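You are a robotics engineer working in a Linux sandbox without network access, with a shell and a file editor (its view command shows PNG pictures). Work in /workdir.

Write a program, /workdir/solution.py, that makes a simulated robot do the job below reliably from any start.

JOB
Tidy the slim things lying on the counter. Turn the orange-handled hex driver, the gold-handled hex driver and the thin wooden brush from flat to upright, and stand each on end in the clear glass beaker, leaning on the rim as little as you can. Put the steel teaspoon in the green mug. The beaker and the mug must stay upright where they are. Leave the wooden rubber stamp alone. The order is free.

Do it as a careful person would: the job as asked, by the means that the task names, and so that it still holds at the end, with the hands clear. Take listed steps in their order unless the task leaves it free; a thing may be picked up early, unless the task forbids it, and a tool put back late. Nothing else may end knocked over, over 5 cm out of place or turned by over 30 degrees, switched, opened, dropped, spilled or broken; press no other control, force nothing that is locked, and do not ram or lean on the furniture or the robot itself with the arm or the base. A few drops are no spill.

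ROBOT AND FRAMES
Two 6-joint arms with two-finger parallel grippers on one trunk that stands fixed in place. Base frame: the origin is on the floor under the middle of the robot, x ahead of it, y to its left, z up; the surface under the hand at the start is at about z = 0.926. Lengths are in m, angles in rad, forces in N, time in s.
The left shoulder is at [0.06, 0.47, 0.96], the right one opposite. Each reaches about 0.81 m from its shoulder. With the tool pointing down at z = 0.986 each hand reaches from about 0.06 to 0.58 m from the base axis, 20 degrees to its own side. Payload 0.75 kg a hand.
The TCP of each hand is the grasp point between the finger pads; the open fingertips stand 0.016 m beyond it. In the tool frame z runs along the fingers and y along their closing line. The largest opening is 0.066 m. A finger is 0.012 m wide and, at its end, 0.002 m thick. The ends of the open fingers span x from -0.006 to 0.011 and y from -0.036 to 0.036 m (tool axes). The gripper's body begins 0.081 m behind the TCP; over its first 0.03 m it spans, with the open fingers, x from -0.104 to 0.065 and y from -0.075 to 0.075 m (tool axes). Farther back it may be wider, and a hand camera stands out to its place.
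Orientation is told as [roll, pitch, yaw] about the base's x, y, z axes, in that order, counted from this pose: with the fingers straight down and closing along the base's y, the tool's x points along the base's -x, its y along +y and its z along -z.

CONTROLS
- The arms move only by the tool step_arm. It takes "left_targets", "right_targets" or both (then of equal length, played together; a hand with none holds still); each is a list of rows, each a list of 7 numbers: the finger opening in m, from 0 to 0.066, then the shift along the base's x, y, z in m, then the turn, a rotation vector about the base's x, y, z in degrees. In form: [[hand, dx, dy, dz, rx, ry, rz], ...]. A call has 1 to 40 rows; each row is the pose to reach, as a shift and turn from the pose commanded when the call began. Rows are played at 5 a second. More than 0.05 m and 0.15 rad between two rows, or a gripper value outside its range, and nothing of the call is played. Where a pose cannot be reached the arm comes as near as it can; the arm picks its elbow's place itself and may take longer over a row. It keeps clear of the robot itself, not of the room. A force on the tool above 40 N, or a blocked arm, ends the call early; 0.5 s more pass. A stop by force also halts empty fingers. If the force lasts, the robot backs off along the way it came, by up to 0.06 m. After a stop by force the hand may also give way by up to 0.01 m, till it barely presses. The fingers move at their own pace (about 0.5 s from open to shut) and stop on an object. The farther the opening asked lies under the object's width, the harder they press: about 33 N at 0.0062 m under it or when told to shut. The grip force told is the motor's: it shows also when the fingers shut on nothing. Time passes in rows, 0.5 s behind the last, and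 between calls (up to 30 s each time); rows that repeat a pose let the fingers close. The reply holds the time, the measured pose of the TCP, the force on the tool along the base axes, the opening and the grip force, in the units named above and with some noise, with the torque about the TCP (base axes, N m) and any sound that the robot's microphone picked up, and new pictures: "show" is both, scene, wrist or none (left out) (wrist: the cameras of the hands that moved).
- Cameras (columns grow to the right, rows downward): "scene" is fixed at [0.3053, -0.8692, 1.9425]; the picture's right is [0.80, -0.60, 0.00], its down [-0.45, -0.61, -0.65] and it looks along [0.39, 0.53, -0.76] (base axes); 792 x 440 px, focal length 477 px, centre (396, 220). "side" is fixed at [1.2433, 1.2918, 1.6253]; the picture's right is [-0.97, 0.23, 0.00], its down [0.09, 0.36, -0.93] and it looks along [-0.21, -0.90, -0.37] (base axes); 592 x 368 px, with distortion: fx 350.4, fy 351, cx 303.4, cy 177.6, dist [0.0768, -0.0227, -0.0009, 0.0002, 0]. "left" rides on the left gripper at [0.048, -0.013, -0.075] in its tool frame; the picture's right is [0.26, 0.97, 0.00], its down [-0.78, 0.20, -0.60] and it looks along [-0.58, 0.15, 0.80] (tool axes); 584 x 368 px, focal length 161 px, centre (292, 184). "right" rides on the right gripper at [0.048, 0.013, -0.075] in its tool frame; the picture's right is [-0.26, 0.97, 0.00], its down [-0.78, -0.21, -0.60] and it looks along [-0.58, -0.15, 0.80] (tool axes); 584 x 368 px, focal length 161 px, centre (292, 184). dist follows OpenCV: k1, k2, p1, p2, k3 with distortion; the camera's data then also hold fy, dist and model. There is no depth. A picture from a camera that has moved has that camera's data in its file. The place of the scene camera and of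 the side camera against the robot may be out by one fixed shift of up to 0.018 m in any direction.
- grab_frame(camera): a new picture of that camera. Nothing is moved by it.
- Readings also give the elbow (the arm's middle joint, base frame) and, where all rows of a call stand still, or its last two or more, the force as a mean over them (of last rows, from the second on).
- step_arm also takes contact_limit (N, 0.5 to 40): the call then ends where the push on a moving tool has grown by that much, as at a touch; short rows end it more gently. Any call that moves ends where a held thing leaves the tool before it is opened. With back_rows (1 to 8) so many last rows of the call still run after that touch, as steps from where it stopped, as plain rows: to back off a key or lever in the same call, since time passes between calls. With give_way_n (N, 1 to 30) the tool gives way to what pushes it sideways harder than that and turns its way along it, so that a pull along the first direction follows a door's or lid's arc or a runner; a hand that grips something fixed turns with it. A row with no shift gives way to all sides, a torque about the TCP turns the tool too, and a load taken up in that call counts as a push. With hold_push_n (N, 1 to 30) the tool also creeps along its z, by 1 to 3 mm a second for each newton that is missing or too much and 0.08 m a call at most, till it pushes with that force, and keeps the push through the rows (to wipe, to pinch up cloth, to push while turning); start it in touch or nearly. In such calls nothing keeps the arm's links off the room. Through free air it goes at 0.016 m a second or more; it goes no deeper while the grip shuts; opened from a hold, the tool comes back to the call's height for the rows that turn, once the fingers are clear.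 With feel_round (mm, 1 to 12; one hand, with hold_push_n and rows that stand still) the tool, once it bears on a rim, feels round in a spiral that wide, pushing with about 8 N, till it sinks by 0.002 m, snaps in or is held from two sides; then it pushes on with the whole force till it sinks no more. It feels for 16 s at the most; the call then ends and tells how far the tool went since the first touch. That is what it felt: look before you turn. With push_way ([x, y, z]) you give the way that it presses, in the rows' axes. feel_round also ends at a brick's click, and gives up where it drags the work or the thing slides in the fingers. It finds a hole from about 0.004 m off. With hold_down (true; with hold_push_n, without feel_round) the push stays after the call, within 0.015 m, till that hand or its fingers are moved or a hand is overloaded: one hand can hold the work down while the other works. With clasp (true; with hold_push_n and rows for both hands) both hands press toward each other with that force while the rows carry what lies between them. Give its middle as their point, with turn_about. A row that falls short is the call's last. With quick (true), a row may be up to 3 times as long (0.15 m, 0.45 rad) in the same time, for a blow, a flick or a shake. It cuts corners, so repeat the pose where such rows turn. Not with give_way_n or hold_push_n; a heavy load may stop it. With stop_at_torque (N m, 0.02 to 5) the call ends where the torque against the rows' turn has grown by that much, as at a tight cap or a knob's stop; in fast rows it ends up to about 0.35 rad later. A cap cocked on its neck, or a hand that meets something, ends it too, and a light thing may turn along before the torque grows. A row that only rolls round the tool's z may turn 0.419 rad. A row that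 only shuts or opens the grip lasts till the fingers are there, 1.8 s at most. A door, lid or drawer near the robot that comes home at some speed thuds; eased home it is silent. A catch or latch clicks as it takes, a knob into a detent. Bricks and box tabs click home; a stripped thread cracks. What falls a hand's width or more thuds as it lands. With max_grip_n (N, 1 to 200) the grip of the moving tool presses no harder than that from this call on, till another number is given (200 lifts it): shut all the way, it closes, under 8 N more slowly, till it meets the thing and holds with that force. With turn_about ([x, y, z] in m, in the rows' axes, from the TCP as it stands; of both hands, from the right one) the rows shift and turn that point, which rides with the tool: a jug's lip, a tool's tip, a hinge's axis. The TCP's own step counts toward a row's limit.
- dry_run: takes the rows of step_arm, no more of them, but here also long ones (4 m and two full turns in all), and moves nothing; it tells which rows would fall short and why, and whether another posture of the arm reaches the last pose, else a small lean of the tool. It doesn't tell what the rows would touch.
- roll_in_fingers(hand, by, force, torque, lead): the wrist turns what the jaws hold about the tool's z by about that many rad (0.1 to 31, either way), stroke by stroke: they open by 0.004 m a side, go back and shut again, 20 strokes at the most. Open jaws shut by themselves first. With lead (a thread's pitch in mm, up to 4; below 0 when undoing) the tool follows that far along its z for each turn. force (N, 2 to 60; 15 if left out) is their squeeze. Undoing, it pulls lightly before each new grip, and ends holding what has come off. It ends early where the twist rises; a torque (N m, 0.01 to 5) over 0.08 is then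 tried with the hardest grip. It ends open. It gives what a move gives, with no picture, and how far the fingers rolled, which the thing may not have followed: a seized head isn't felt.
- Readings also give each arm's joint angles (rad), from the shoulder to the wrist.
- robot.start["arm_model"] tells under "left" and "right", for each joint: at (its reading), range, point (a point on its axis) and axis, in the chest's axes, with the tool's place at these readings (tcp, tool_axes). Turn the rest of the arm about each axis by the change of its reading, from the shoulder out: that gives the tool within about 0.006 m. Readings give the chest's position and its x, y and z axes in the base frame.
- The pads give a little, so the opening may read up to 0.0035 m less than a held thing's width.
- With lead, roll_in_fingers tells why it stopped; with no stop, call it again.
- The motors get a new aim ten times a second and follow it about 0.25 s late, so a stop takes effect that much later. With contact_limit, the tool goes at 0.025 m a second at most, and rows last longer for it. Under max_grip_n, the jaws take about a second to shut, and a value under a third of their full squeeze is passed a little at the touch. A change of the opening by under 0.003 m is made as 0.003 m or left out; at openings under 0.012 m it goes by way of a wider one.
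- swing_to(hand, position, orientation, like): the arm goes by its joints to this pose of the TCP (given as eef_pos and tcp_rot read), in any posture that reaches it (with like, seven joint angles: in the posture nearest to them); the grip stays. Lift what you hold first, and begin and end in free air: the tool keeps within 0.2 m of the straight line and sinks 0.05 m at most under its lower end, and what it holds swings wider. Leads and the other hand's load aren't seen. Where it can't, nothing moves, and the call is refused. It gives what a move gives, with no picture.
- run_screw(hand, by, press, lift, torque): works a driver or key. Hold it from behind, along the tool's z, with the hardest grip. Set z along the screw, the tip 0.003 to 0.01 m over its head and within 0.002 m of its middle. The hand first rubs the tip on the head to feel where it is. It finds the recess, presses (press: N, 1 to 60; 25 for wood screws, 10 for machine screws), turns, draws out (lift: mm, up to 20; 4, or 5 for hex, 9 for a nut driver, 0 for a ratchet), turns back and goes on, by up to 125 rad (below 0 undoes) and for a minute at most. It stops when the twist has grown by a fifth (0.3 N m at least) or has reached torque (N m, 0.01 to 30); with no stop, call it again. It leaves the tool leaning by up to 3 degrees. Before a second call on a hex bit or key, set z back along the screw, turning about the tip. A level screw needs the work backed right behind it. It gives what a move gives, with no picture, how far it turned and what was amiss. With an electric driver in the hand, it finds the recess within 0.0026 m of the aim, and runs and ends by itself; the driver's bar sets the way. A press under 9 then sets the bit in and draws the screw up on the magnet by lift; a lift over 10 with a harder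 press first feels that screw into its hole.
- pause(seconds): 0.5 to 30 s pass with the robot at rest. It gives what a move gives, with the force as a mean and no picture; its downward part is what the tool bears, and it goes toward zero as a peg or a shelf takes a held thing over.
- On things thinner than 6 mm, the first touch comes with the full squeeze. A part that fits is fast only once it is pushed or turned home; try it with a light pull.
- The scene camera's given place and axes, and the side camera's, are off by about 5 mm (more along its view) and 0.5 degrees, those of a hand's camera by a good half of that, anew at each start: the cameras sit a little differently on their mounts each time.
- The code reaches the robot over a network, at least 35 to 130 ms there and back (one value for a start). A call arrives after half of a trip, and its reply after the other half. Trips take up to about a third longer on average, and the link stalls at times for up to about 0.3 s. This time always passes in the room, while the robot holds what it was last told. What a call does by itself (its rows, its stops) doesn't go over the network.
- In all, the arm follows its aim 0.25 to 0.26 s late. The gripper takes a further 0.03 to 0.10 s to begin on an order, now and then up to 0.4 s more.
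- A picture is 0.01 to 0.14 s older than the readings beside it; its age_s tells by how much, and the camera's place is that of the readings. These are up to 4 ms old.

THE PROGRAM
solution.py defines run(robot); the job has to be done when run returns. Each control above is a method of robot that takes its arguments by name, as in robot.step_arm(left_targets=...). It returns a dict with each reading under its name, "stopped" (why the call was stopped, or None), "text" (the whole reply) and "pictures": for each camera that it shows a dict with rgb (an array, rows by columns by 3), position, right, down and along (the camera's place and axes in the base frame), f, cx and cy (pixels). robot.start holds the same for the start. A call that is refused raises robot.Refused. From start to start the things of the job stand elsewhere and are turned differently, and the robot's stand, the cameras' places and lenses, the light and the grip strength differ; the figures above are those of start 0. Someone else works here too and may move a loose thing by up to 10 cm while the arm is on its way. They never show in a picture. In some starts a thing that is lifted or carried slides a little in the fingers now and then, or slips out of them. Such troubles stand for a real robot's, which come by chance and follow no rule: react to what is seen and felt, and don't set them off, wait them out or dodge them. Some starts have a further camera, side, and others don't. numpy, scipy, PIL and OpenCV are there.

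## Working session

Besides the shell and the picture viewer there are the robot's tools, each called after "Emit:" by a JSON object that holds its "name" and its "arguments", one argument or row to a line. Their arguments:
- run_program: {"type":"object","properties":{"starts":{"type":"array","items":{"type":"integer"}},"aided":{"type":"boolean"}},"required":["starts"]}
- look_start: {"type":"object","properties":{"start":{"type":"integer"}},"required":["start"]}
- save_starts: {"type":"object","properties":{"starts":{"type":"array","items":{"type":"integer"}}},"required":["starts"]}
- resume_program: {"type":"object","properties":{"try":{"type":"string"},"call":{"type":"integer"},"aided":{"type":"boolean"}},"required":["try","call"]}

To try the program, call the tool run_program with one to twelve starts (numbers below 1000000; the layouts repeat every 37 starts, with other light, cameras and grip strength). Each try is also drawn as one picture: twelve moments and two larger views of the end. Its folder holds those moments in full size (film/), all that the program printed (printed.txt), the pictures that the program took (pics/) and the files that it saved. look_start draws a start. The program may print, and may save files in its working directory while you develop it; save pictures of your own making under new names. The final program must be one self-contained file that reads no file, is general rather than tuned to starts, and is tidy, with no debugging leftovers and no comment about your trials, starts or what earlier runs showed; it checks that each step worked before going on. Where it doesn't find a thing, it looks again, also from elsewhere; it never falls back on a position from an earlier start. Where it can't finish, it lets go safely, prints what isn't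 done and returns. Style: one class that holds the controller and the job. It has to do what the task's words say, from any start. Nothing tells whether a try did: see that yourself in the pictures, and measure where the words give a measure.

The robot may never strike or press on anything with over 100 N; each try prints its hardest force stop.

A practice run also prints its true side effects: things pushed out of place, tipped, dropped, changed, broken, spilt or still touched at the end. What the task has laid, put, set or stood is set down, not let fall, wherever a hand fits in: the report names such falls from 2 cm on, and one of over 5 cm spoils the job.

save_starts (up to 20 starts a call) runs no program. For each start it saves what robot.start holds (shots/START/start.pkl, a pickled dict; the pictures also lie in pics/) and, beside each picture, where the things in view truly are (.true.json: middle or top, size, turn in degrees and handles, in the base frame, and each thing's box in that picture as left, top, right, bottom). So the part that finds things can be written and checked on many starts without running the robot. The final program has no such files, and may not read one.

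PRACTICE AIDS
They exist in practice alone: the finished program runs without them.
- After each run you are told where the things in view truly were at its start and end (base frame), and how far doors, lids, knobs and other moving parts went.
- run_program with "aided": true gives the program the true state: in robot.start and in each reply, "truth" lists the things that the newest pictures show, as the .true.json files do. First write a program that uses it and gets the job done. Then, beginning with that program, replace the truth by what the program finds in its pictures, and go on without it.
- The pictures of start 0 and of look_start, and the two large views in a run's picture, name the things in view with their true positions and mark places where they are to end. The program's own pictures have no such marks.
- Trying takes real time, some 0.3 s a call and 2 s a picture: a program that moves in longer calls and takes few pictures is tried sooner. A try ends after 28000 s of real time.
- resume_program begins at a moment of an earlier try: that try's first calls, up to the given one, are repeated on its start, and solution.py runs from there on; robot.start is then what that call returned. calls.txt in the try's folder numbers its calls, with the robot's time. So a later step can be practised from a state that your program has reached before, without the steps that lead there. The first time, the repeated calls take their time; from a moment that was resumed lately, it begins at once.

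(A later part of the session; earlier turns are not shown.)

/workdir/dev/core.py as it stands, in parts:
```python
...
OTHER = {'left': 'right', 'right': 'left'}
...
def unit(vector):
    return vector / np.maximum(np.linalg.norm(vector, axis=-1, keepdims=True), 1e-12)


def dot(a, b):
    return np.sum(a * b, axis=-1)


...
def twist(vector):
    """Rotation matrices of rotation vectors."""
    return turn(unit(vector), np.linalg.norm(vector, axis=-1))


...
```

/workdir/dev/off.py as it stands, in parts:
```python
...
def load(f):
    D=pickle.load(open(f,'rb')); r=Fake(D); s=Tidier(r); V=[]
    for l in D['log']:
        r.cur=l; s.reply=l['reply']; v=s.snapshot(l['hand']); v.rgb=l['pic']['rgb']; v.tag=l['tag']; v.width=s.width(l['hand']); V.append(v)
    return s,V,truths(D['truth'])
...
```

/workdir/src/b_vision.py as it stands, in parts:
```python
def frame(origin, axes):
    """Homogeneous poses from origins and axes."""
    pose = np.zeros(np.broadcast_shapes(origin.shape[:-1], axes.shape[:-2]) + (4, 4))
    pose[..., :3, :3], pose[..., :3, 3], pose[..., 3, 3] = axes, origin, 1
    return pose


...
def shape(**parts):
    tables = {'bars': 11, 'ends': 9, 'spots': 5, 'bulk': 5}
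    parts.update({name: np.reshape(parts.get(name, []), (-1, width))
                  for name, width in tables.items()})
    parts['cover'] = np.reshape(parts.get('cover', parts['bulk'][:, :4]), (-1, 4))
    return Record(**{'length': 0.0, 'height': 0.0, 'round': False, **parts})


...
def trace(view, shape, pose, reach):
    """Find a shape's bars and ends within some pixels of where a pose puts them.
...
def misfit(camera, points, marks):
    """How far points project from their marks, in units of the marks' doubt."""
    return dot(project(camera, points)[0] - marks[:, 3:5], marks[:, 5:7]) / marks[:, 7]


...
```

View /workdir/dev/a.png

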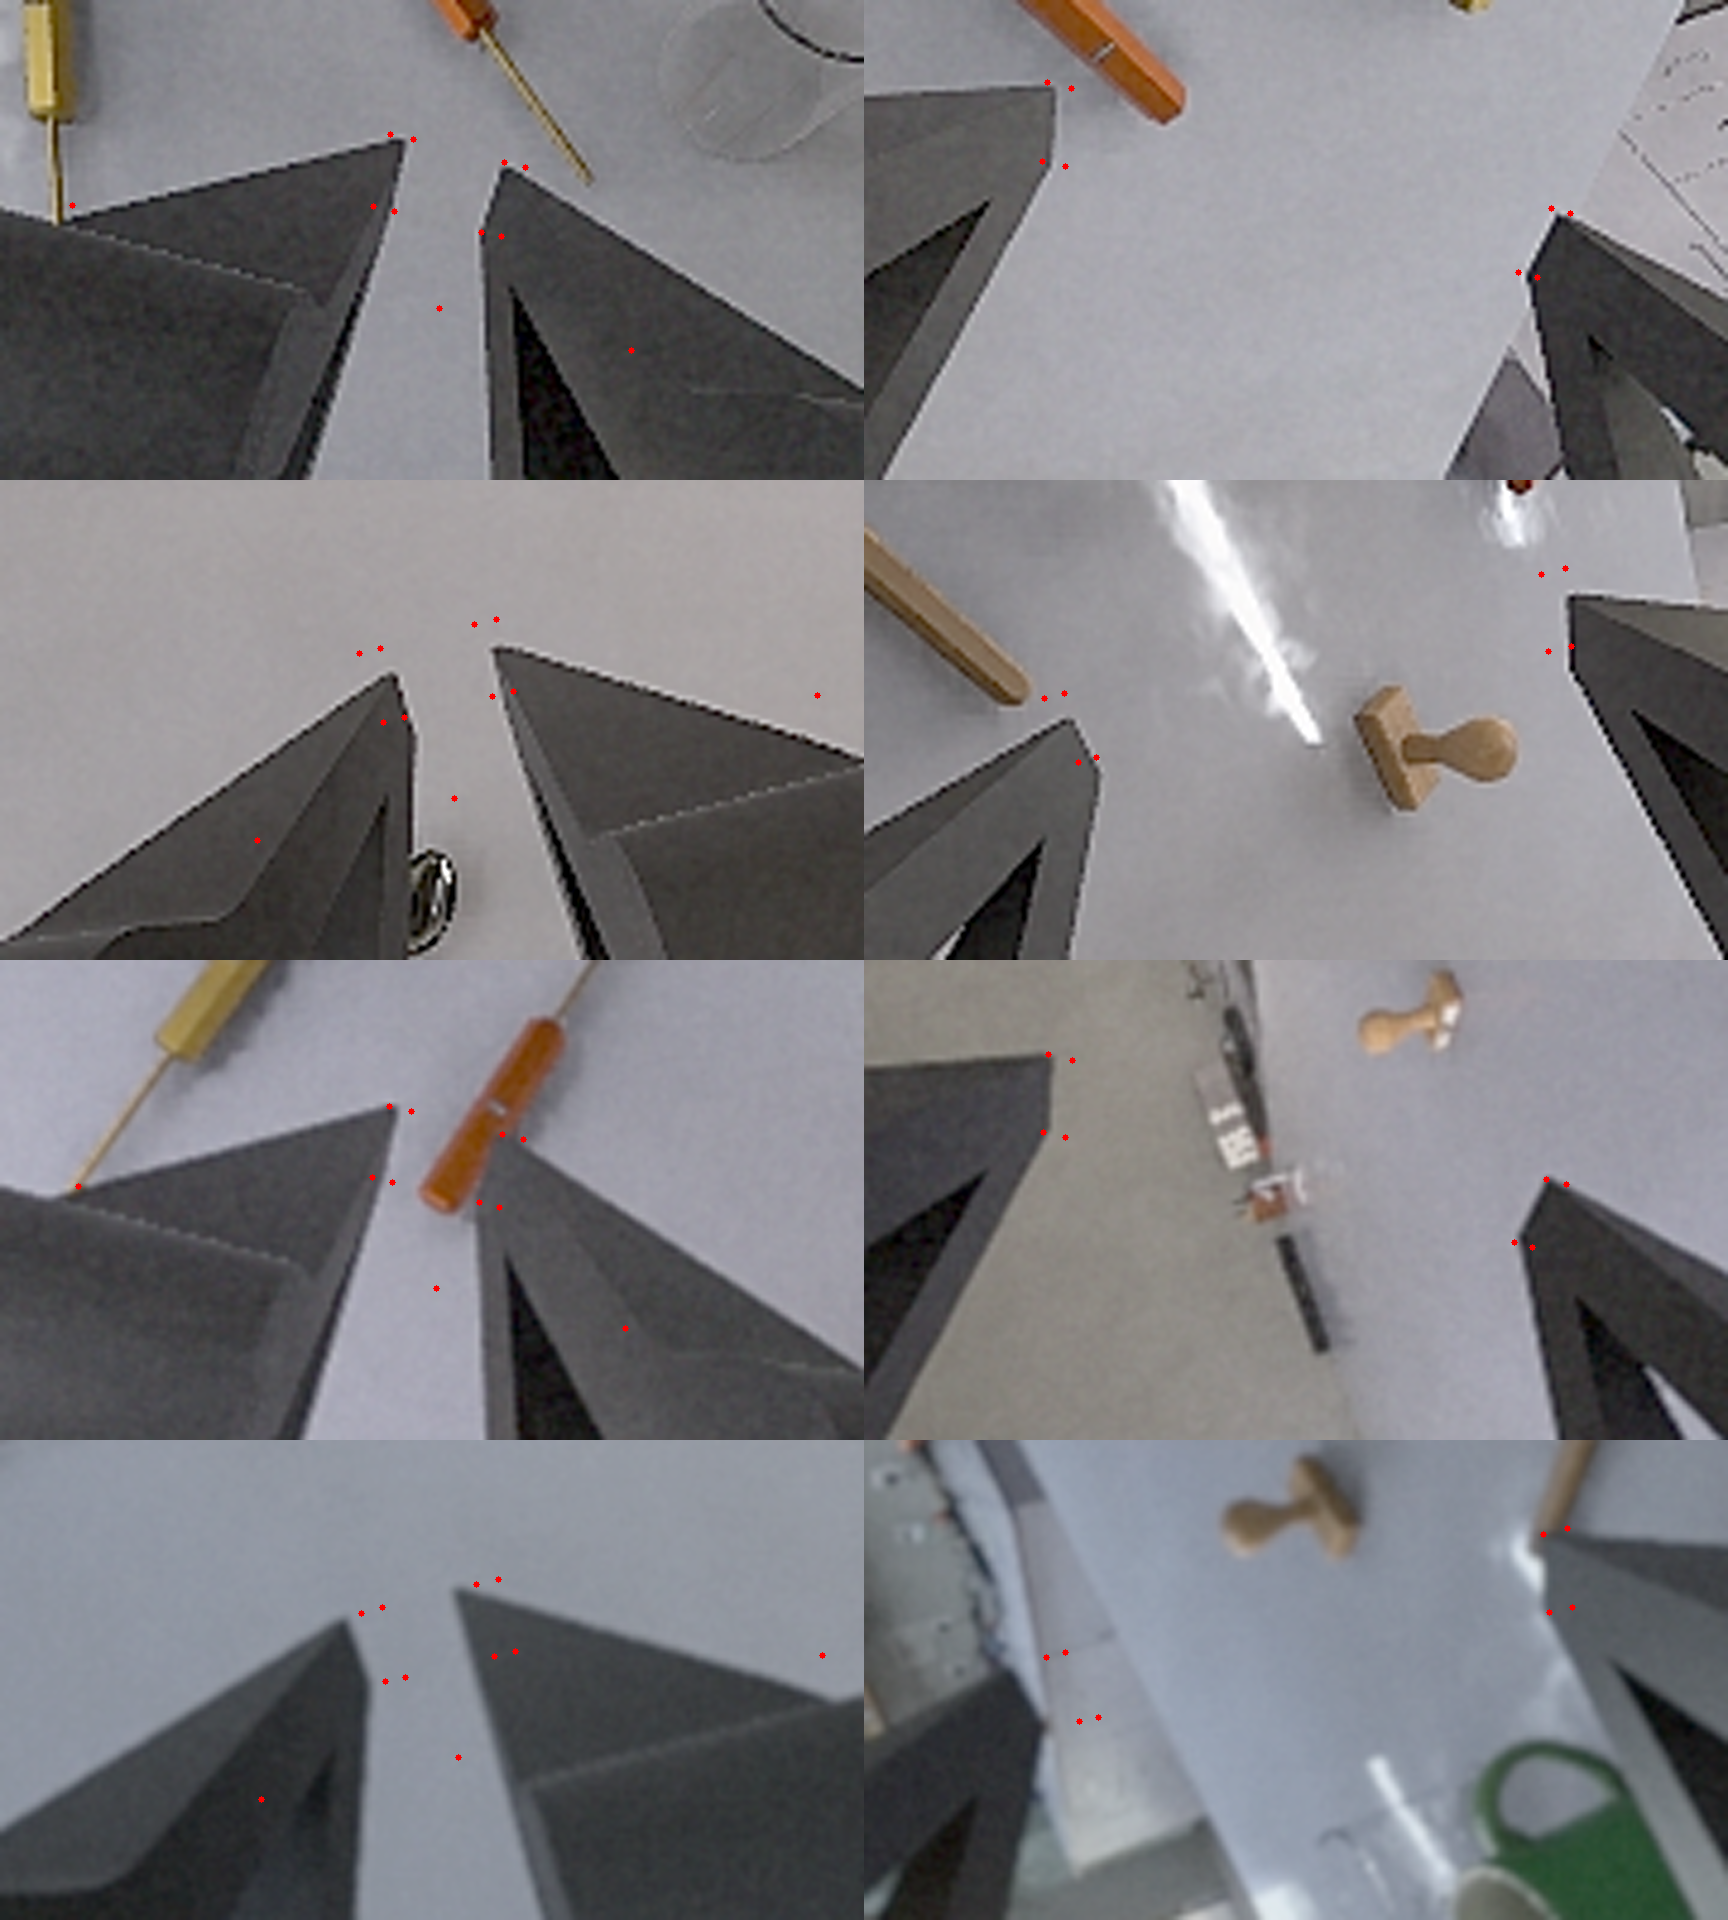

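```bash
cd /workdir; cat > dev/t7.py <<'E'
from off import *
from scipy.optimize import least_squares
np.set_printoptions(suppress=True,linewidth=200)
G0=np.array([[20,23,-32],[7,1.5,22],[-4,1.5,22],[-16,0,-34]])/1000.
ST=[(1,0,s) for s in (.07,.15,.25,.35)]+[(1,2,s) for s in (.3,.5,.7)]+[(2,3,s) for s in (.07,.15,.25,.35)]
def pts(G,w,side):
    P=(G+[0,w/2,0])*[1,side,1]; return np.array([P[a]+s*(P[b]-P[a]) for a,b,s in ST]),np.array([P[b]-P[a] for a,b,s in ST]),P.mean(0)
data=[]
for f in sorted(glob.glob('runs/01[12]_*/log.pkl')):
    s,V,T=load(f); E,_=pickle.load(open(f[:-7]+'true.pkl','rb'))
    for h in OTHER:
        e=E[h]; m=s.arms[h].mount; Vs=[]
        for v in V:
            if v.hand!=h: continue
            g=cv2.GaussianBlur(v.rgb.astype(np.float32).mean(2),(0,0),0.6); v.maps=(1-np.minimum(g/np.percentile(g[:130],75),1.2))[None].copy(); v.camera=m; Vs.append(v)
        st=s.robot.start; g=cv2.GaussianBlur(st['pictures'][h]['rgb'].astype(np.float32).mean(2),(0,0),0.6)
        Vs.append(Record(maps=(1-np.minimum(g/np.percentile(g[:130],75),1.2))[None].copy(),camera=m,width=st[h+'_grip_width']))
        t=np.zeros(3)
        for reach in (12,6,3,2):
            M=[]
            for v in Vs:
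                for side in (1,-1):
                    P,Tn,c=pts(G0,v.width,side); out=unit(np.cross(Tn,P-m.eye)); out*=np.sign(dot(out,P-c))[:,None]
                    use=np.arange(len(ST)) if v.width>0.04 or side*m.eye[1]<0 else np.arange(4)
                    sh=shape(ends=np.c_[P,out,np.zeros((len(P),2)),np.full(len(P),0.5)][use]); mk=trace(v,sh,frame(t,np.eye(3)),reach)
                    for r in mk: M.append([np.argmin(np.linalg.norm(P-r[:3],axis=1)),side,v.width,*r])
            M=np.array(M); t=least_squares(lambda t:misfit(m,M[:,3:6]+t,M[:,3:]),t,loss='cauchy',x_scale=1e-3,f_scale=reach/2).x
        data.append((m,e,M,t,f[14:-8]+h[0]))
def res(G,m,rv,t,M):
    a=np.array([ST[int(i)] for i in M[:,0]]); P=G[a[:,0].astype(int)]*(1-a[:,2:])+G[a[:,1].astype(int)]*a[:,2:]; P[:,1]=(P[:,1]+M[:,2]/2)*M[:,1]
    return misfit(Record(eye=m.eye+t,axes=twist(rv)@m.axes,focal=m.focal,centre=m.centre),P,M[:,3:])*M[:,-1]/0.4
def F(x):
    G=x[:12].reshape(4,3)/1e3; t=x[12:].reshape(-1,3)/1e3
    return np.concatenate([res(G,m,e[12:],ti,M) for (m,e,M,_,_),ti in zip(data,t)]+[((ti-d[1][9:12])/0.002) for d,ti in zip(data,t)]+[(G-G0).ravel()/0.01])
o=least_squares(F,np.r_[G0.ravel()*1e3,-np.array([d[3] for d in data]).ravel()*1e3],loss='cauchy')
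G=o.x[:12].reshape(4,3); t=o.x[12:].reshape(-1,3); print(G.round(1))
for d,ti in zip(data,t): print(d[4],ti.round(1),(d[1][9:12]*1e3).round(1),'%.2f'%(0.4*np.median(abs(res(G/1e3,d[0],d[1][12:],ti/1e3,d[2])))),end=' | ')
B=np.array([d[1][9:12]*1e3 for d in data]); print('\nmean',t.mean(0).round(1),'sd',t.std(0).round(1),'diff sd',(t-B).std(0).round(1))
E
OMP_NUM_THREADS=1 python3 dev/t7.py
```

```text
[[ 16.6  25.1 -31.7]
 [  7.6   0.5  17.9]
 [ -1.6  -0.1  15. ]
 [-20.3   5.5 -28.9]]
0l [-0.3  0.7 -2.4] [-2.  -0.9 -0.3] 0.09 | 0r [ 2.6 -1.4 -1.8] [ 1.8 -1.2 -3.3] 0.09 | 22l [-0.3  1.2 -2.8] [ 0.4  1.2 -1.7] 0.09 | 22r [-2.9  2.1  3.8] [-2.5  1.9  1.4] 0.10 | 8l [-2.4  3.5  9.1] [-3.   2.1  6.1] 0.12 | 8r [-1.6  3.9 -1.2] [-1.6  4.  -1.2] 0.17 | 1l [ 0.5 -1.6 -2.6] [ 0.8 -1.2 -2.1] 0.11 | 1r [-3.8  0.3  2. ] [-2.5  2.   0.2] 0.12 | 10l [ 2.7  1.3 -2.7] [ 2.4 -0.9 -4.1] 0.19 | 10r [ 2.3 -0.5 -3.5] [ 2.3 -0.3 -0.5] 0.08 | 11l [-1.4  1.3  2.4] [-1.9  0.3  1.9] 0.09 | 11r [ 2.4  2.2 -5.8] [ 2.7  0.7 -3.4] 0.08 | 14l [-0.1 -0.  -2.1] [-0.5 -1.2 -2.1] 0.12 | 14r [ 0.  -0.8  2.2] [-0.7 -0.9  1.9] 0.11 | 18l [ 5.2 -3.1 -5.9] [ 6.4 -3.  -4.6] 0.08 | 18r [ 1.6  0.2 -3.1] [ 2.5 -1.  -3.7] 0.09 | 20l [-1.  -3.1  0.6] [-0.2 -2.9  1.5] 0.09 | 20r [ 5.3 -0.1 -6.9] [ 4.4 -1.5 -4.6] 0.11 | 26l [ 3.3 -1.4 -2.7] [ 3.3 -0.6 -4.1] 0.08 | 26r [-5.   1.1  0. ] [-4.3  1.   0.2] 0.08 | 28l [ 1.5 -0.1 -3.2] [ 1.7 -2.3 -1.5] 0.08 | 28r [1.5 0.7 1.2] [1.  0.4 0.5] 0.10 | 3l [ 1.2 -1.3  2.1] [ 1.1 -0.6  1.8] 0.10 | 3r [-0.1 -2.1  4.2] [ 1.5 -0.5  2.7] 0.15 | 31l [ 5.  -1.5 -3.5] [ 3.8 -2.4 -3.4] 0.08 | 31r [ 2.5  2.4 -0.9] [ 2.8  2.  -1.4] 0.10 | 33l [-2.1  0.6  2.8] [-2.9  1.3  2.6] 0.11 | 33r [-0.5  0.1 -1.9] [-0.1  1.1 -0.7] 0.09 | 5l [1.5 1.9 0.3] [1.4 2.5 0. ] 0.12 | 5r [ 2.4 -0.3 -1. ] [1.8 0.5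 0.1] 0.09 | 
mean [ 0.7  0.2 -0.8] sd [2.5 1.7 3.3] diff sd [0.8 1.  1.4]
```

```bash
cd /workdir; ls; ls src dev; wc -l src/*; cat dev/build.sh; cat src/a_geometry.py
```

```text
dev
pics
runs
shots
solution.py
src
start0
dev:
__pycache__
a.png
b.png
build.sh
col.py
core.py
core0.py
errfit.py
fit_005_start0.pkl
fit_005_start10.pkl
fr.py
g.py
g2.py
g3.py
kin.py
lst.py
lst2.py
m0.png
m12.png
m24.png
m36.png
mock.py
mont.py
mot.py
off.py
ov.py
probe.py
t1.py
t2.py
t3.py
t4.py
t5.py
t6.py
t7.py
vis0.py

src:
a_geometry.py
b_vision.py
c_motion.py
d_look.py
  168 src/a_geometry.py
  283 src/b_vision.py
  293 src/c_motion.py
  133 src/d_look.py
  877 total
cd /workdir/src; (cat a_geometry.py; echo; echo; cat b_vision.py; echo; echo; cat c_motion.py; cat d_*.py e_*.py f_*.py 2>/dev/null) > /workdir/dev/core.py
"""Stand two hex drivers and a brush upright in a beaker and put a teaspoon in a mug.

The arms first look the counter over and calibrate their own joint errors on what they see.
Each slim thing is then pinched near its upper end, turned upright, measured in the fingers
with the other hand's camera and set down on its flat end, so that it stands by itself.
"""
from types import SimpleNamespace as Record

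import cv2
import numpy as np
from scipy.spatial.transform import Rotation

X, Y, Z = np.eye(3)
COUNTER = 0.926
OTHER = {'left': 'right', 'right': 'left'}

# The arm: lengths, the crank in the upper arm, and the part of each joint's range that is used.
SHOULDER = {'left': np.array([0.06, 0.47, 0.96]), 'right': np.array([0.06, -0.47, 0.96])}
JOINT_SIGN = {'left': np.array([-1, 1, 1, -1, 1, -1]), 'right': np.ones(6)}
UPPER_ARM, FOREARM, WRIST_TO_TCP, CRANK = 0.30585, 0.300, 0.19974, 0.19595
JOINT_LOW = np.array([-1.7, -0.85, 0.40, -2.90, 0.22, -2.90])
JOINT_HIGH = np.array([1.7, 1.20, 2.55, 2.90, 2.12, 2.90])
REST = np.array([0.0, -0.5, 1.6, 0.0, 1.5, 0.0])
TOOL_DOWN = np.diag([-1.0, 1.0, -1.0])

# How far an arm may be from its readings: for a whole run, and from one posture to the next.
ARM_DOUBT = np.r_[np.radians([0.8, 1.2, 1.2, 1.5, 3, 3]), [0.009] * 3, [0.003] * 3, [0.007] * 3]
SLACK_DOUBT = np.radians([0.1, 0.15, 0.15, 0.2, 0.2, 0.2])

# The hand in the tool frame. A finger's y counts from its pad; spheres are x, y, z, radius.
FINGERTIP = np.array([0.0015, 0.0, 0.021])
FINGER_HULL = np.array([
    [[7, 0, 22], [7, 3, 22], [-4, 0, 22], [-4, 3, 22]],
    [[21, 0, -36], [20, 23, -32], [-16, 0, -34], [-16, 23, -34]],
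    [[26, 3, -50], [26, 27, -50], [-21, 5, -56], [-21, 27, -56]],
    [[20, 8, -70], [20, 29, -70], [-21, 8, -70], [-21, 29, -70]]]) / 1000
FINGER_SPHERES = np.array([
    [1.5, 0.5, 17, 5], [1.5, 1.5, 8, 7], [2, 3, -3, 10],
    [2, 5, -17, 14.5], [2.5, 8, -35, 19], [2.5, 13, -58, 24]]) / 1000
PALM_SPHERES = np.array([
    [0, 56, -100, 27], [0, -56, -100, 27], [0, 22, -104, 32], [0, -22, -104, 32],
    [-50, 0, -105, 28], [-84, 0, -110, 34], [50, 0, -88, 26],
    [0, 0, -145, 42], [0, 0, -195, 42]]) / 1000
TIP_SPHERES = 6
SHUT, AJAR, WIDE = 0.0, 0.013, 0.066


class Setback(Exception):
    """A step did not go as planned; the job goes on from a fresh look."""


def unit(vector):
    return vector / np.maximum(np.linalg.norm(vector, axis=-1, keepdims=True), 1e-12)


def dot(a, b):
    return np.sum(a * b, axis=-1)


def apply(matrix, vector):
    return (matrix @ np.asarray(vector)[..., None])[..., 0]


def transposed(matrix):
    return np.swapaxes(matrix, -1, -2)


def ramp(value, low, high):
    """0 at low, 1 at high, linear between them."""
    return np.clip((value - low) / (high - low), 0, 1)


def turn(axis, angle):
    """Rotation matrices about unit axes; both arguments broadcast."""
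    angle = np.asarray(angle, float)[..., None, None]
    skew = np.cross(np.eye(3), np.asarray(axis, float)[..., None, :])
    return np.eye(3) + np.sin(angle) * skew + (1 - np.cos(angle)) * (skew @ skew)


def twist(vector):
    """Rotation matrices of rotation vectors."""
    return turn(unit(vector), np.linalg.norm(vector, axis=-1))


def rotation_vector(matrix):
    return Rotation.from_matrix(matrix).as_rotvec()


def level(angle):
    """Horizontal unit vectors with these headings."""
    return np.stack([np.cos(angle), np.sin(angle), np.zeros_like(angle)], axis=-1)


def heading(vector):
    return np.arctan2(vector[..., 1], vector[..., 0])


def combinations(*options):
    """One flat array for each list of options, together holding every combination."""
    return [grid.ravel() for grid in np.meshgrid(*options, indexing='ij')]


def forward(hand, joints):
    """TCP, tool axes, elbow and wrist for joint angles of any batch shape."""
    q = np.moveaxis(joints, -1, 0)
    base = turn(Z, q[0])
    elbow = SHOULDER[hand] + UPPER_ARM * (base @ turn(Y, q[1] + CRANK))[..., 2]
    forearm = base @ turn(Y, q[1] + q[2])
    wrist = elbow + FOREARM * forearm[..., 2]
    axes = forearm @ turn(Z, q[3]) @ turn(Y, q[4]) @ turn(Z, q[5])
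    return wrist + WRIST_TO_TCP * axes[..., 2], axes, elbow, wrist


def inverse(hand, tcp, axes):
    """Joint angles with the elbow up and the wrist bent forward; out of reach, it is straight."""
    wrist = tcp - WRIST_TO_TCP * axes[..., 2] - SHOULDER[hand]
    cosine = (dot(wrist, wrist) - UPPER_ARM ** 2 - FOREARM ** 2) / (2 * UPPER_ARM * FOREARM)
    bend = np.arccos(np.clip(cosine, -1, 1))
    swing = heading(wrist)
    lean = (np.arctan2(np.hypot(wrist[..., 0], wrist[..., 1]), wrist[..., 2])
            - np.arctan2(FOREARM * np.sin(bend), UPPER_ARM + FOREARM * np.cos(bend)))
    rest = transposed(turn(Z, swing) @ turn(Y, lean + bend)) @ axes
    return np.stack([swing, lean - CRANK, bend + CRANK, heading(rest[..., 2]),
                     np.arccos(np.clip(rest[..., 2, 2], -1, 1)),
                     np.arctan2(rest[..., 2, 1], -rest[..., 2, 0])], axis=-1)


def joint_room(joints):
    """The least angle left to a limit; rolled over, the hand's body limits the wrist's bend."""
    room = np.minimum(joints - JOINT_LOW, JOINT_HIGH - joints).min(axis=-1)
    bend_limit = JOINT_HIGH[4] - 0.17 * ramp(np.abs(joints[..., 5]), 1.0, 2.0)
    return np.minimum(room, bend_limit - joints[..., 4])


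def friction_lag(joints):
    """How far each joint rests from its command after moving up, and after moving down."""
    load = np.sin(joints[1] + CRANK)
    return (np.array([-2, -1.5 + 9.5 * load, -1, -2, -2, -3]) / 1000,
            np.array([2, 31 + 26 * load, 14, 3, 7, 3]) / 1000)


def resample(corners, step):
    """Joint angles along a polyline, about step apart, and their distance along it."""
    along = np.r_[0, np.cumsum(np.abs(np.diff(corners, axis=0)).max(axis=1) + 1e-9)]
    stations = np.linspace(0, along[-1], int(along[-1] / step) + 2)
    return np.stack([np.interp(stations, along, column) for column in corners.T], 1), stations


def project(camera, points):
    """Pixels and depths of points; a batch of cameras broadcasts against them."""
    local = apply(transposed(camera.axes), points - camera.eye)
    depth = local[..., 2]
    return camera.centre + camera.focal * local[..., :2] / np.maximum(depth, 1e-3)[..., None], depth


def back_project(camera, pixels, height):
    """Where the rays through these pixels come down to a height; NaN where they do not."""
    rays = np.c_[(pixels - camera.centre) / camera.focal, np.ones(len(pixels))] @ camera.axes.T
    drop = np.where(rays[:, 2] < -0.05, rays[:, 2], np.nan)
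    return camera.eye + rays * ((height - camera.eye[2]) / drop)[:, None]


def look_up(image, pixels, depth, outside):
    """The image's values at the nearest pixels."""
    column, row = np.moveaxis(np.rint(np.clip(pixels, -9, 9999)).astype(int), -1, 0)
    inside = ((column >= 0) & (column < image.shape[1]) & (row >= 0) & (row < image.shape[0])
              & (depth > 0.02))
    return np.where(inside, image[row * inside, column * inside], outside)
```

```bash
cd /workdir; cat src/b_vision.py
```

```text
def frame(origin, axes):
    """Homogeneous poses from origins and axes."""
    pose = np.zeros(np.broadcast_shapes(origin.shape[:-1], axes.shape[:-2]) + (4, 4))
    pose[..., :3, :3], pose[..., :3, 3], pose[..., 3, 3] = axes, origin, 1
    return pose


def placed(pose, points):
    """A thing's own points in the frame that its pose is given in."""
    return points @ transposed(pose[..., :3, :3]) + pose[..., None, :3, 3]


def nudged(pose, change, pivot):
    """A pose shifted along and turned about its own axes, at a pivot on its x axis."""
    axes = twist(change[..., 3:])
    return pose @ frame(change[..., :3] + pivot * (X - axes[..., 0]), axes)


def resting(shape, place):
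    """The pose of a thing that rests on the counter at x, y and a heading."""
    height = np.full(place.shape[:-1] + (1,), COUNTER + shape.height)
    return frame(np.concatenate([place[..., :2], height], axis=-1), turn(Z, place[..., 2]))


def middle(thing):
    return placed(thing.pose, thing.shape.length / 2 * X[None])[0]


# What the things look like. A slim thing's origin is the end it will stand on, its x runs along it.
# Bars are stripes of one colour: point, direction, half sizes, colour, contrast.
# Ends are where such a stripe stops: point, outward direction, radius, colour, contrast.
# Spots are points that have a colour, or with a negative weight lack it: point, colour, weight.
# Bulk is for keeping clear (x, y, z, radius, rise) and cover for what it hides (x, y, z, radius).
ORANGE, GOLD, WOOD, GREEN, WARM, DARK, STEEL = range(7)


def bars(first, last, count, radius, colour, contrast, direction=X, thickness=None):
    sizes = (radius, radius, radius if thickness is None else thickness)
    return [[*(along * direction), *direction, *sizes, colour, contrast]
            for along in np.linspace(first, last, count)]


def beads(first, last, radius):
    count = int((last - first) / 0.011)
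    return [[along, 0, 0, radius, radius]
            for along in np.linspace(first + radius, last - radius, count)]


def shape(**parts):
    tables = {'bars': 11, 'ends': 9, 'spots': 5, 'bulk': 5}
    parts.update({name: np.reshape(parts.get(name, []), (-1, width))
                  for name, width in tables.items()})
    parts['cover'] = np.reshape(parts.get('cover', parts['bulk'][:, :4]), (-1, 4))
    return Record(**{'length': 0.0, 'height': 0.0, 'round': False, **parts})


def driver_shape(colour):
    return shape(
        length=0.165, height=0.008, seed=(colour, 0.041 * X),
        bars=bars(0.008, 0.074, 7, 0.0088, colour, 0.7) + bars(0.096, 0.158, 5, 0.0017, WARM, 0.25),
        ends=[[0, 0, 0, *-X, 0.0085, colour, 0.7], [0.165, 0, 0, *X, 0.001, WARM, 0.2]],
        spots=[[-0.014, 0, 0, colour, -1.0]],
        bulk=beads(0, 0.082, 0.0095) + beads(0.082, 0.165, 0.003))


RIM_RADIUS, RIM_HEIGHT = 0.0345, 0.094
RODS = ('orange driver', 'gold driver', 'brush')
RING = level(np.linspace(0, 2 * np.pi, 20, endpoint=False))
SHAPES = {
    'orange driver': driver_shape(ORANGE),
    'gold driver': driver_shape(GOLD),
    'brush': shape(
        length=0.159, height=0.0055, seed=(WOOD, 0.055 * X),
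        bars=bars(0.007, 0.103, 8, 0.0055, WOOD, 0.6) + bars(0.142, 0.152, 2, 0.006, WARM, 0.12),
        ends=[[0, 0, 0, *-X, 0.005, WOOD, 0.6], [0.110, 0, 0, *X, 0.0, WOOD, 0.6]],
        spots=[[-0.011, 0, 0, WOOD, -1.0], [0.122, 0, 0, WOOD, -2.0]],
        bulk=beads(0, 0.159, 0.007)),
    'spoon': shape(
        length=0.14, height=0.007, seed=(STEEL, 0.022 * X),
        bars=(bars(0.012, 0.03, 4, 0.0135, STEEL, 0.45, thickness=0.004)
              + bars(0.055, 0.085, 3, 0.0025, STEEL, 0.45, thickness=0.0015)
              + bars(0.1, 0.132, 4, 0.004, STEEL, 0.5, thickness=0.0015)),
        ends=[[0, 0, 0, *-X, 0.0, STEEL, 0.45], [0.14, 0, 0, *X, 0.0, STEEL, 0.45]],
        spots=[[-0.01, 0, 0, STEEL, -1.0], [0.149, 0, 0, STEEL, -1.0]],
        bulk=beads(0, 0.055, 0.015) + beads(0.05, 0.14, 0.006)),
    'beaker': shape(
        round=True, seed=(None, RIM_RADIUS * X + RIM_HEIGHT * Z),
        bars=[[*(RIM_RADIUS * out + RIM_HEIGHT * Z), *np.cross(Z, out), *[0.0008] * 3, DARK, 0.15]
              for out in RING],
        bulk=[[0, 0, 0, 0.038, 0.095]], cover=[]),
    'mug': shape(
        seed=(GREEN, 0.02 * Z),
        bars=bars(0.008, 0.04, 5, 0.039, GREEN, 0.7, Z),
        ends=[[0, 0, 0.002, *-Z, 0.038, GREEN, 0.7]],
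        spots=[[x, 0, z, GREEN, 0.4] for x, z in
               ((0.055, 0.08), (0.068, 0.073), (0.072, 0.058), (0.064, 0.04), (0.052, 0.028))],
        bulk=[[0, 0, 0, 0.04, 0.095], [0.048, 0, 0, 0.01, 0.088], [0.066, 0, 0, 0.012, 0.085]],
        cover=[[0, 0, 0.025, 0.048], [0, 0, 0.07, 0.048], [0.06, 0, 0.055, 0.025]]),
    'stamp': shape(
        seed=(WOOD, 0.01 * Z),
        spots=([[0, 0, z, WOOD, 1.0] for z in (0.025, 0.04, 0.055, 0.068)]
               + [[x, y, 0.012, WOOD, 0.6] for x in (-0.022, 0.022) for y in (-0.008, 0.008)]
               + [[*(0.05 * out + 0.01 * Z), WOOD, -0.3] for out in RING[::4]]),
        bulk=[[0, 0, 0, 0.038, 0.03], [0, 0, 0, 0.02, 0.08]],
        cover=[[0, 0, 0.012, 0.036], [0, 0, 0.055, 0.025]]),
}


def colour_maps(rgb, counter):
    """How far each pixel has each colour, with the counter's pixels taken as grey."""
    image = cv2.GaussianBlur(rgb.astype(np.float32), (0, 0), 0.6)
    pixels = image[counter]
    brightness = pixels.sum(axis=1)
    low, high = np.percentile(brightness, [55, 88])
    grey = np.median(pixels[(brightness >= low) & (brightness <= high)], axis=0)
    red, green, blue = np.moveaxis(image / np.maximum(grey, 1), -1, 0)
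    warm = (red - blue) / (red + blue + 0.1)
    hue = (red - green) / np.maximum(red - blue, 0.03) + 0.15 * warm
    cool = np.maximum(red, blue)
    greenness = (green - cool) / (green + cool + 0.1)
    light = (red + green + blue) / 3
    coloured = np.maximum(ramp(warm, 0.15, 0.3), ramp(greenness, 0.08, 0.16))
    return np.stack([
        ramp(warm, 0.15, 0.7) * ramp(hue, 0.6, 0.68),
        ramp(warm, 0.1, 0.42) * ramp(hue, 0.5, 0.45) * ramp(hue, 0.18, 0.28),
        ramp(warm, 0.07, 0.34) * ramp(hue, 0.43, 0.49) * ramp(hue, 0.69, 0.61),
        ramp(greenness, 0.03, 0.2),
        np.clip(warm, 0, 0.6),
        -np.log(light + 0.1),
        ramp(light, 0.9, 0.3) * (1 - coloured)]).astype(np.float32)


def sample(view, colour, points):
    """A view's colour maps at points in its camera's frame; NaN where it does not see."""
    depth = np.maximum(points[..., 2], 1e-3)
    height, width = view.maps.shape[1:]
    column = np.clip(view.camera.centre[0] + view.camera.focal * points[..., 0] / depth, 0, width - 1.01)
    row = np.clip(view.camera.centre[1] + view.camera.focal * points[..., 1] / depth, 0, height - 1.01)
    left, top = column.astype(np.int32), row.astype(np.int32)
    right, below = column - left, row - top
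    index = (colour.astype(np.int32) * height + top) * width + left
    upper, lower = (view.maps.take(start) * (1 - right) + view.maps.take(start + 1) * right
                    for start in (index, index + width))
    return np.where(depth > 0.02, upper * (1 - below) + lower * below, np.nan)


def in_camera(view, poses):
    """Poses in a view's camera frame, and the camera's place in the frames of the poses."""
    relative = np.linalg.inv(frame(view.camera.eye, view.camera.axes)) @ poses
    eye = -apply(transposed(relative[..., :3, :3]), relative[..., :3, 3])
    return relative.astype(np.float32), eye[..., None, :].astype(np.float32)


def crossing(view, points, along, across):
    """The picture's normal to a line, and the step across the line that is one pixel along it."""
    depth = np.maximum(points[..., 2:], 0.02)
    along, across = (way[..., :2] - points[..., :2] * way[..., 2:] / depth for way in (along, across))
    normal = unit(along[..., ::-1] * np.float32([-1, 1]))
    return normal, depth[..., 0] / (view.camera.focal * np.maximum(np.abs(dot(normal, across)), 0.1))


def likeness(views, shape, poses):
    """How well a shape shows at these poses where it can be seen, and how much of it can."""
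    bar, spot = shape.bars.astype(np.float32), shape.spots.astype(np.float32)
    total = seen = 0
    for view in views:
        relative, eye = in_camera(view, poses)
        across = unit(np.cross(bar[:, 3:6], bar[:, :3] - eye))
        half = np.linalg.norm(across * bar[:, 6:9], axis=-1)
        points, axes = placed(relative, bar[:, :3]), transposed(relative[..., :3, :3])
        across = across @ axes
        pixel = crossing(view, points, bar[:, 3:6] @ axes, across)[1]
        inner, outer = np.maximum(0.55 * half, 0.8 * pixel), 1.15 * half + 2.6 * pixel
        left, right, *inside = (sample(view, bar[:, 9], points + offset[..., None] * across)
                                for offset in (-outer, outer, -inner, 0 * inner, inner))
        wide = ramp(half / pixel, 0.5, 2.5)
        stripe = (wide * np.mean(inside, axis=0) + (1 - wide) * np.max(inside, axis=0)
                  - np.fmax(left, right))
        stripe = np.clip(stripe / (bar[:, 10] * np.clip(half / pixel, 0.6, 1)), 0, 1)
        marked = sample(view, spot[:, 3], placed(relative, spot[:, :3]))
        total = total + np.nansum(stripe, axis=-1) + np.nansum(marked * spot[:, 4], axis=-1)
        seen = seen + np.isfinite(stripe).sum(axis=-1) + np.isfinite(marked) @ spot[:, 4].clip(0)
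    whole = len(bar) + spot[:, 4].clip(0).sum()
    return total / (seen + 0.2 * (whole - seen).clip(0)), seen / whole


def trace(view, shape, pose, reach):
    """Find a shape's bars and ends within some pixels of where a pose puts them.

    Each mark is a point of the shape, the pixel found, the picture's normal there and a doubt.
    """
    relative, eye = in_camera(view, pose)
    bar, end = shape.bars, shape.ends
    sight, outward = unit(end[:, :3] - eye), end[:, 3:6]
    facing = dot(sight, outward)[:, None]
    edges = end[:, :3] - end[:, 6:7] * np.sign(facing) * unit(sight - facing * outward)
    local = np.r_[bar[:, :3], edges]
    across = np.r_[unit(np.cross(bar[:, 3:6], bar[:, :3] - eye)), unit(outward - facing * sight)]
    half = np.r_[np.linalg.norm(across[:len(bar)] * bar[:, 6:9], axis=-1), np.zeros(len(end))]
    colour, contrast = np.r_[bar[:, 9:], end[:, 7:]].T
    along = np.r_[bar[:, 3:6], np.cross(outward, sight)] @ relative[:3, :3].T
    points, across = placed(relative, local), across @ relative[:3, :3].T
    normal, pixel = crossing(view, points, along, across)
    half = np.where(half > 0, np.maximum(half / pixel, 0.7), 0)
    blur = np.maximum(0.9, 0.18 * half)
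    steps = np.linspace(-1, 1, 91) * (half + reach + 2.5 * blur)[:, None]
    profile = sample(view, colour[:, None],
                     points[:, None] + (steps * pixel[:, None])[..., None] * across[:, None])
    shifts = np.linspace(-reach, reach, 61)
    slopes = []
    for side in (1, -1):
        lag = (steps[:, None] - shifts[:, None] - side * half[:, None, None]) / blur[:, None, None]
        kernel = -side * lag * np.exp(-lag ** 2 / 2)
        kernel -= kernel.mean(axis=-1, keepdims=True)
        slopes.append(2 * apply(kernel, profile) / np.abs(kernel).sum(axis=-1))
    response = np.where(half[:, None] > 0, (slopes[0] + slopes[1]) / 2, slopes[0])
    peak = np.argmax(np.nan_to_num(response), axis=1)
    rows = np.arange(len(peak))
    weaker = np.where(half > 0, np.minimum(*slopes)[rows, peak], response[rows, peak])
    good = (weaker > 0.25 * contrast) & (peak > 0) & (peak < len(shifts) - 1)
    found = points + (shifts[peak] * pixel)[:, None] * across
    found = view.camera.centre + view.camera.focal * found[:, :2] / np.maximum(found[:, 2:], 0.02)
    doubt = np.hypot(0.35, np.where(half > 0, 0.0003 / pixel + 0.03 * half, 0.0008 / pixel))
    return np.c_[local, found, normal, doubt][good]


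def misfit(camera, points, marks):
    """How far points project from their marks, in units of the marks' doubt."""
    return dot(project(camera, points)[0] - marks[:, 3:5], marks[:, 5:7]) / marks[:, 7]


def trust(residual):
    return 1 / (1 + (residual / 2) ** 2)


def fit(views, shape, pose, spread, pivot):
    """The pose near this one that best fits the marks traced in the views, and the marks."""
    change = np.zeros(6)
    for reach in (4, 2.5, 2):
        marks = [trace(view, shape, nudged(pose, change * spread, pivot), reach) for view in views]
        for _ in range(4):
            trials = nudged(pose, (change + 1e-3 * np.eye(7, 6, -1)) * spread, pivot)
            residual = np.concatenate([misfit(view.camera, placed(trials, found[:, :3]), found)
                                       for view, found in zip(views, marks)], axis=1)
            slope = (residual[1:] - residual[0]) / 1e-3
            weighted = slope * trust(residual[0] * 2 / reach)
            change -= np.linalg.solve(weighted @ slope.T + np.eye(6), weighted @ residual[0] + change)
    return nudged(pose, change * spread, pivot), marks


def climb(views, shape, poses, spread, pivot, random):
    """The best pose that a random search finds from these, its likeness and its share seen."""
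    for scale in (1, 0.6, 0.35, 0.2, 0):
        like, seen = likeness(views, shape, poses)
        order = np.argsort(-like * np.minimum(seen, 1) ** 0.5)[:int(4 + 30 * scale)]
        if scale:
            changes = random.normal(0, scale, (len(order), 500 // len(order), 6)) * spread
            changes[:, 0] = 0
            poses = nudged(poses[order, None], changes, pivot).reshape(-1, 4, 4)
    return poses[order[0]], like[order[0]], seen[order[0]]


def candidates(view, shape, centre, radius):
    """Poses on the counter that the coloured pixels of a view suggest within a circle."""
    colour, anchor = shape.seed
    if colour is None:
        dark = np.nan_to_num(view.maps[DARK], nan=2.0)
        strength = 4 * cv2.morphologyEx(dark, cv2.MORPH_TOPHAT, np.ones((7, 7), np.uint8))
        strength *= (view.maps[WARM] < 0.15) & (view.maps[GREEN] < 0.3)
    else:
        strength = np.nan_to_num(view.maps[colour])
    rows, columns = np.nonzero((strength > 0.5) & view.near_plain)
    points = back_project(view.camera, np.c_[columns, rows], COUNTER + shape.height + anchor[2])
    rays = points - view.camera.eye
    points = points[(np.linalg.norm(points[:, :2] - centre[:2], axis=1) < radius + 0.06)
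                    & (np.linalg.norm(rays, axis=1) < 0.7) & (unit(rays)[:, 2] < -0.22)]
    cell = 0.005
    while len(cells := np.unique(np.floor(points[:, :2] / cell), axis=0, return_index=True)[1]) > 250:
        cell *= 1.2
    angles = np.linspace(0, 2 * np.pi, 60 if anchor[0] else 16, endpoint=False)
    index, angle = combinations(cells, angles)
    origins = points[index] - anchor[0] * level(angle)
    return resting(shape, np.c_[origins[:, :2], angle * (not shape.round)])
```

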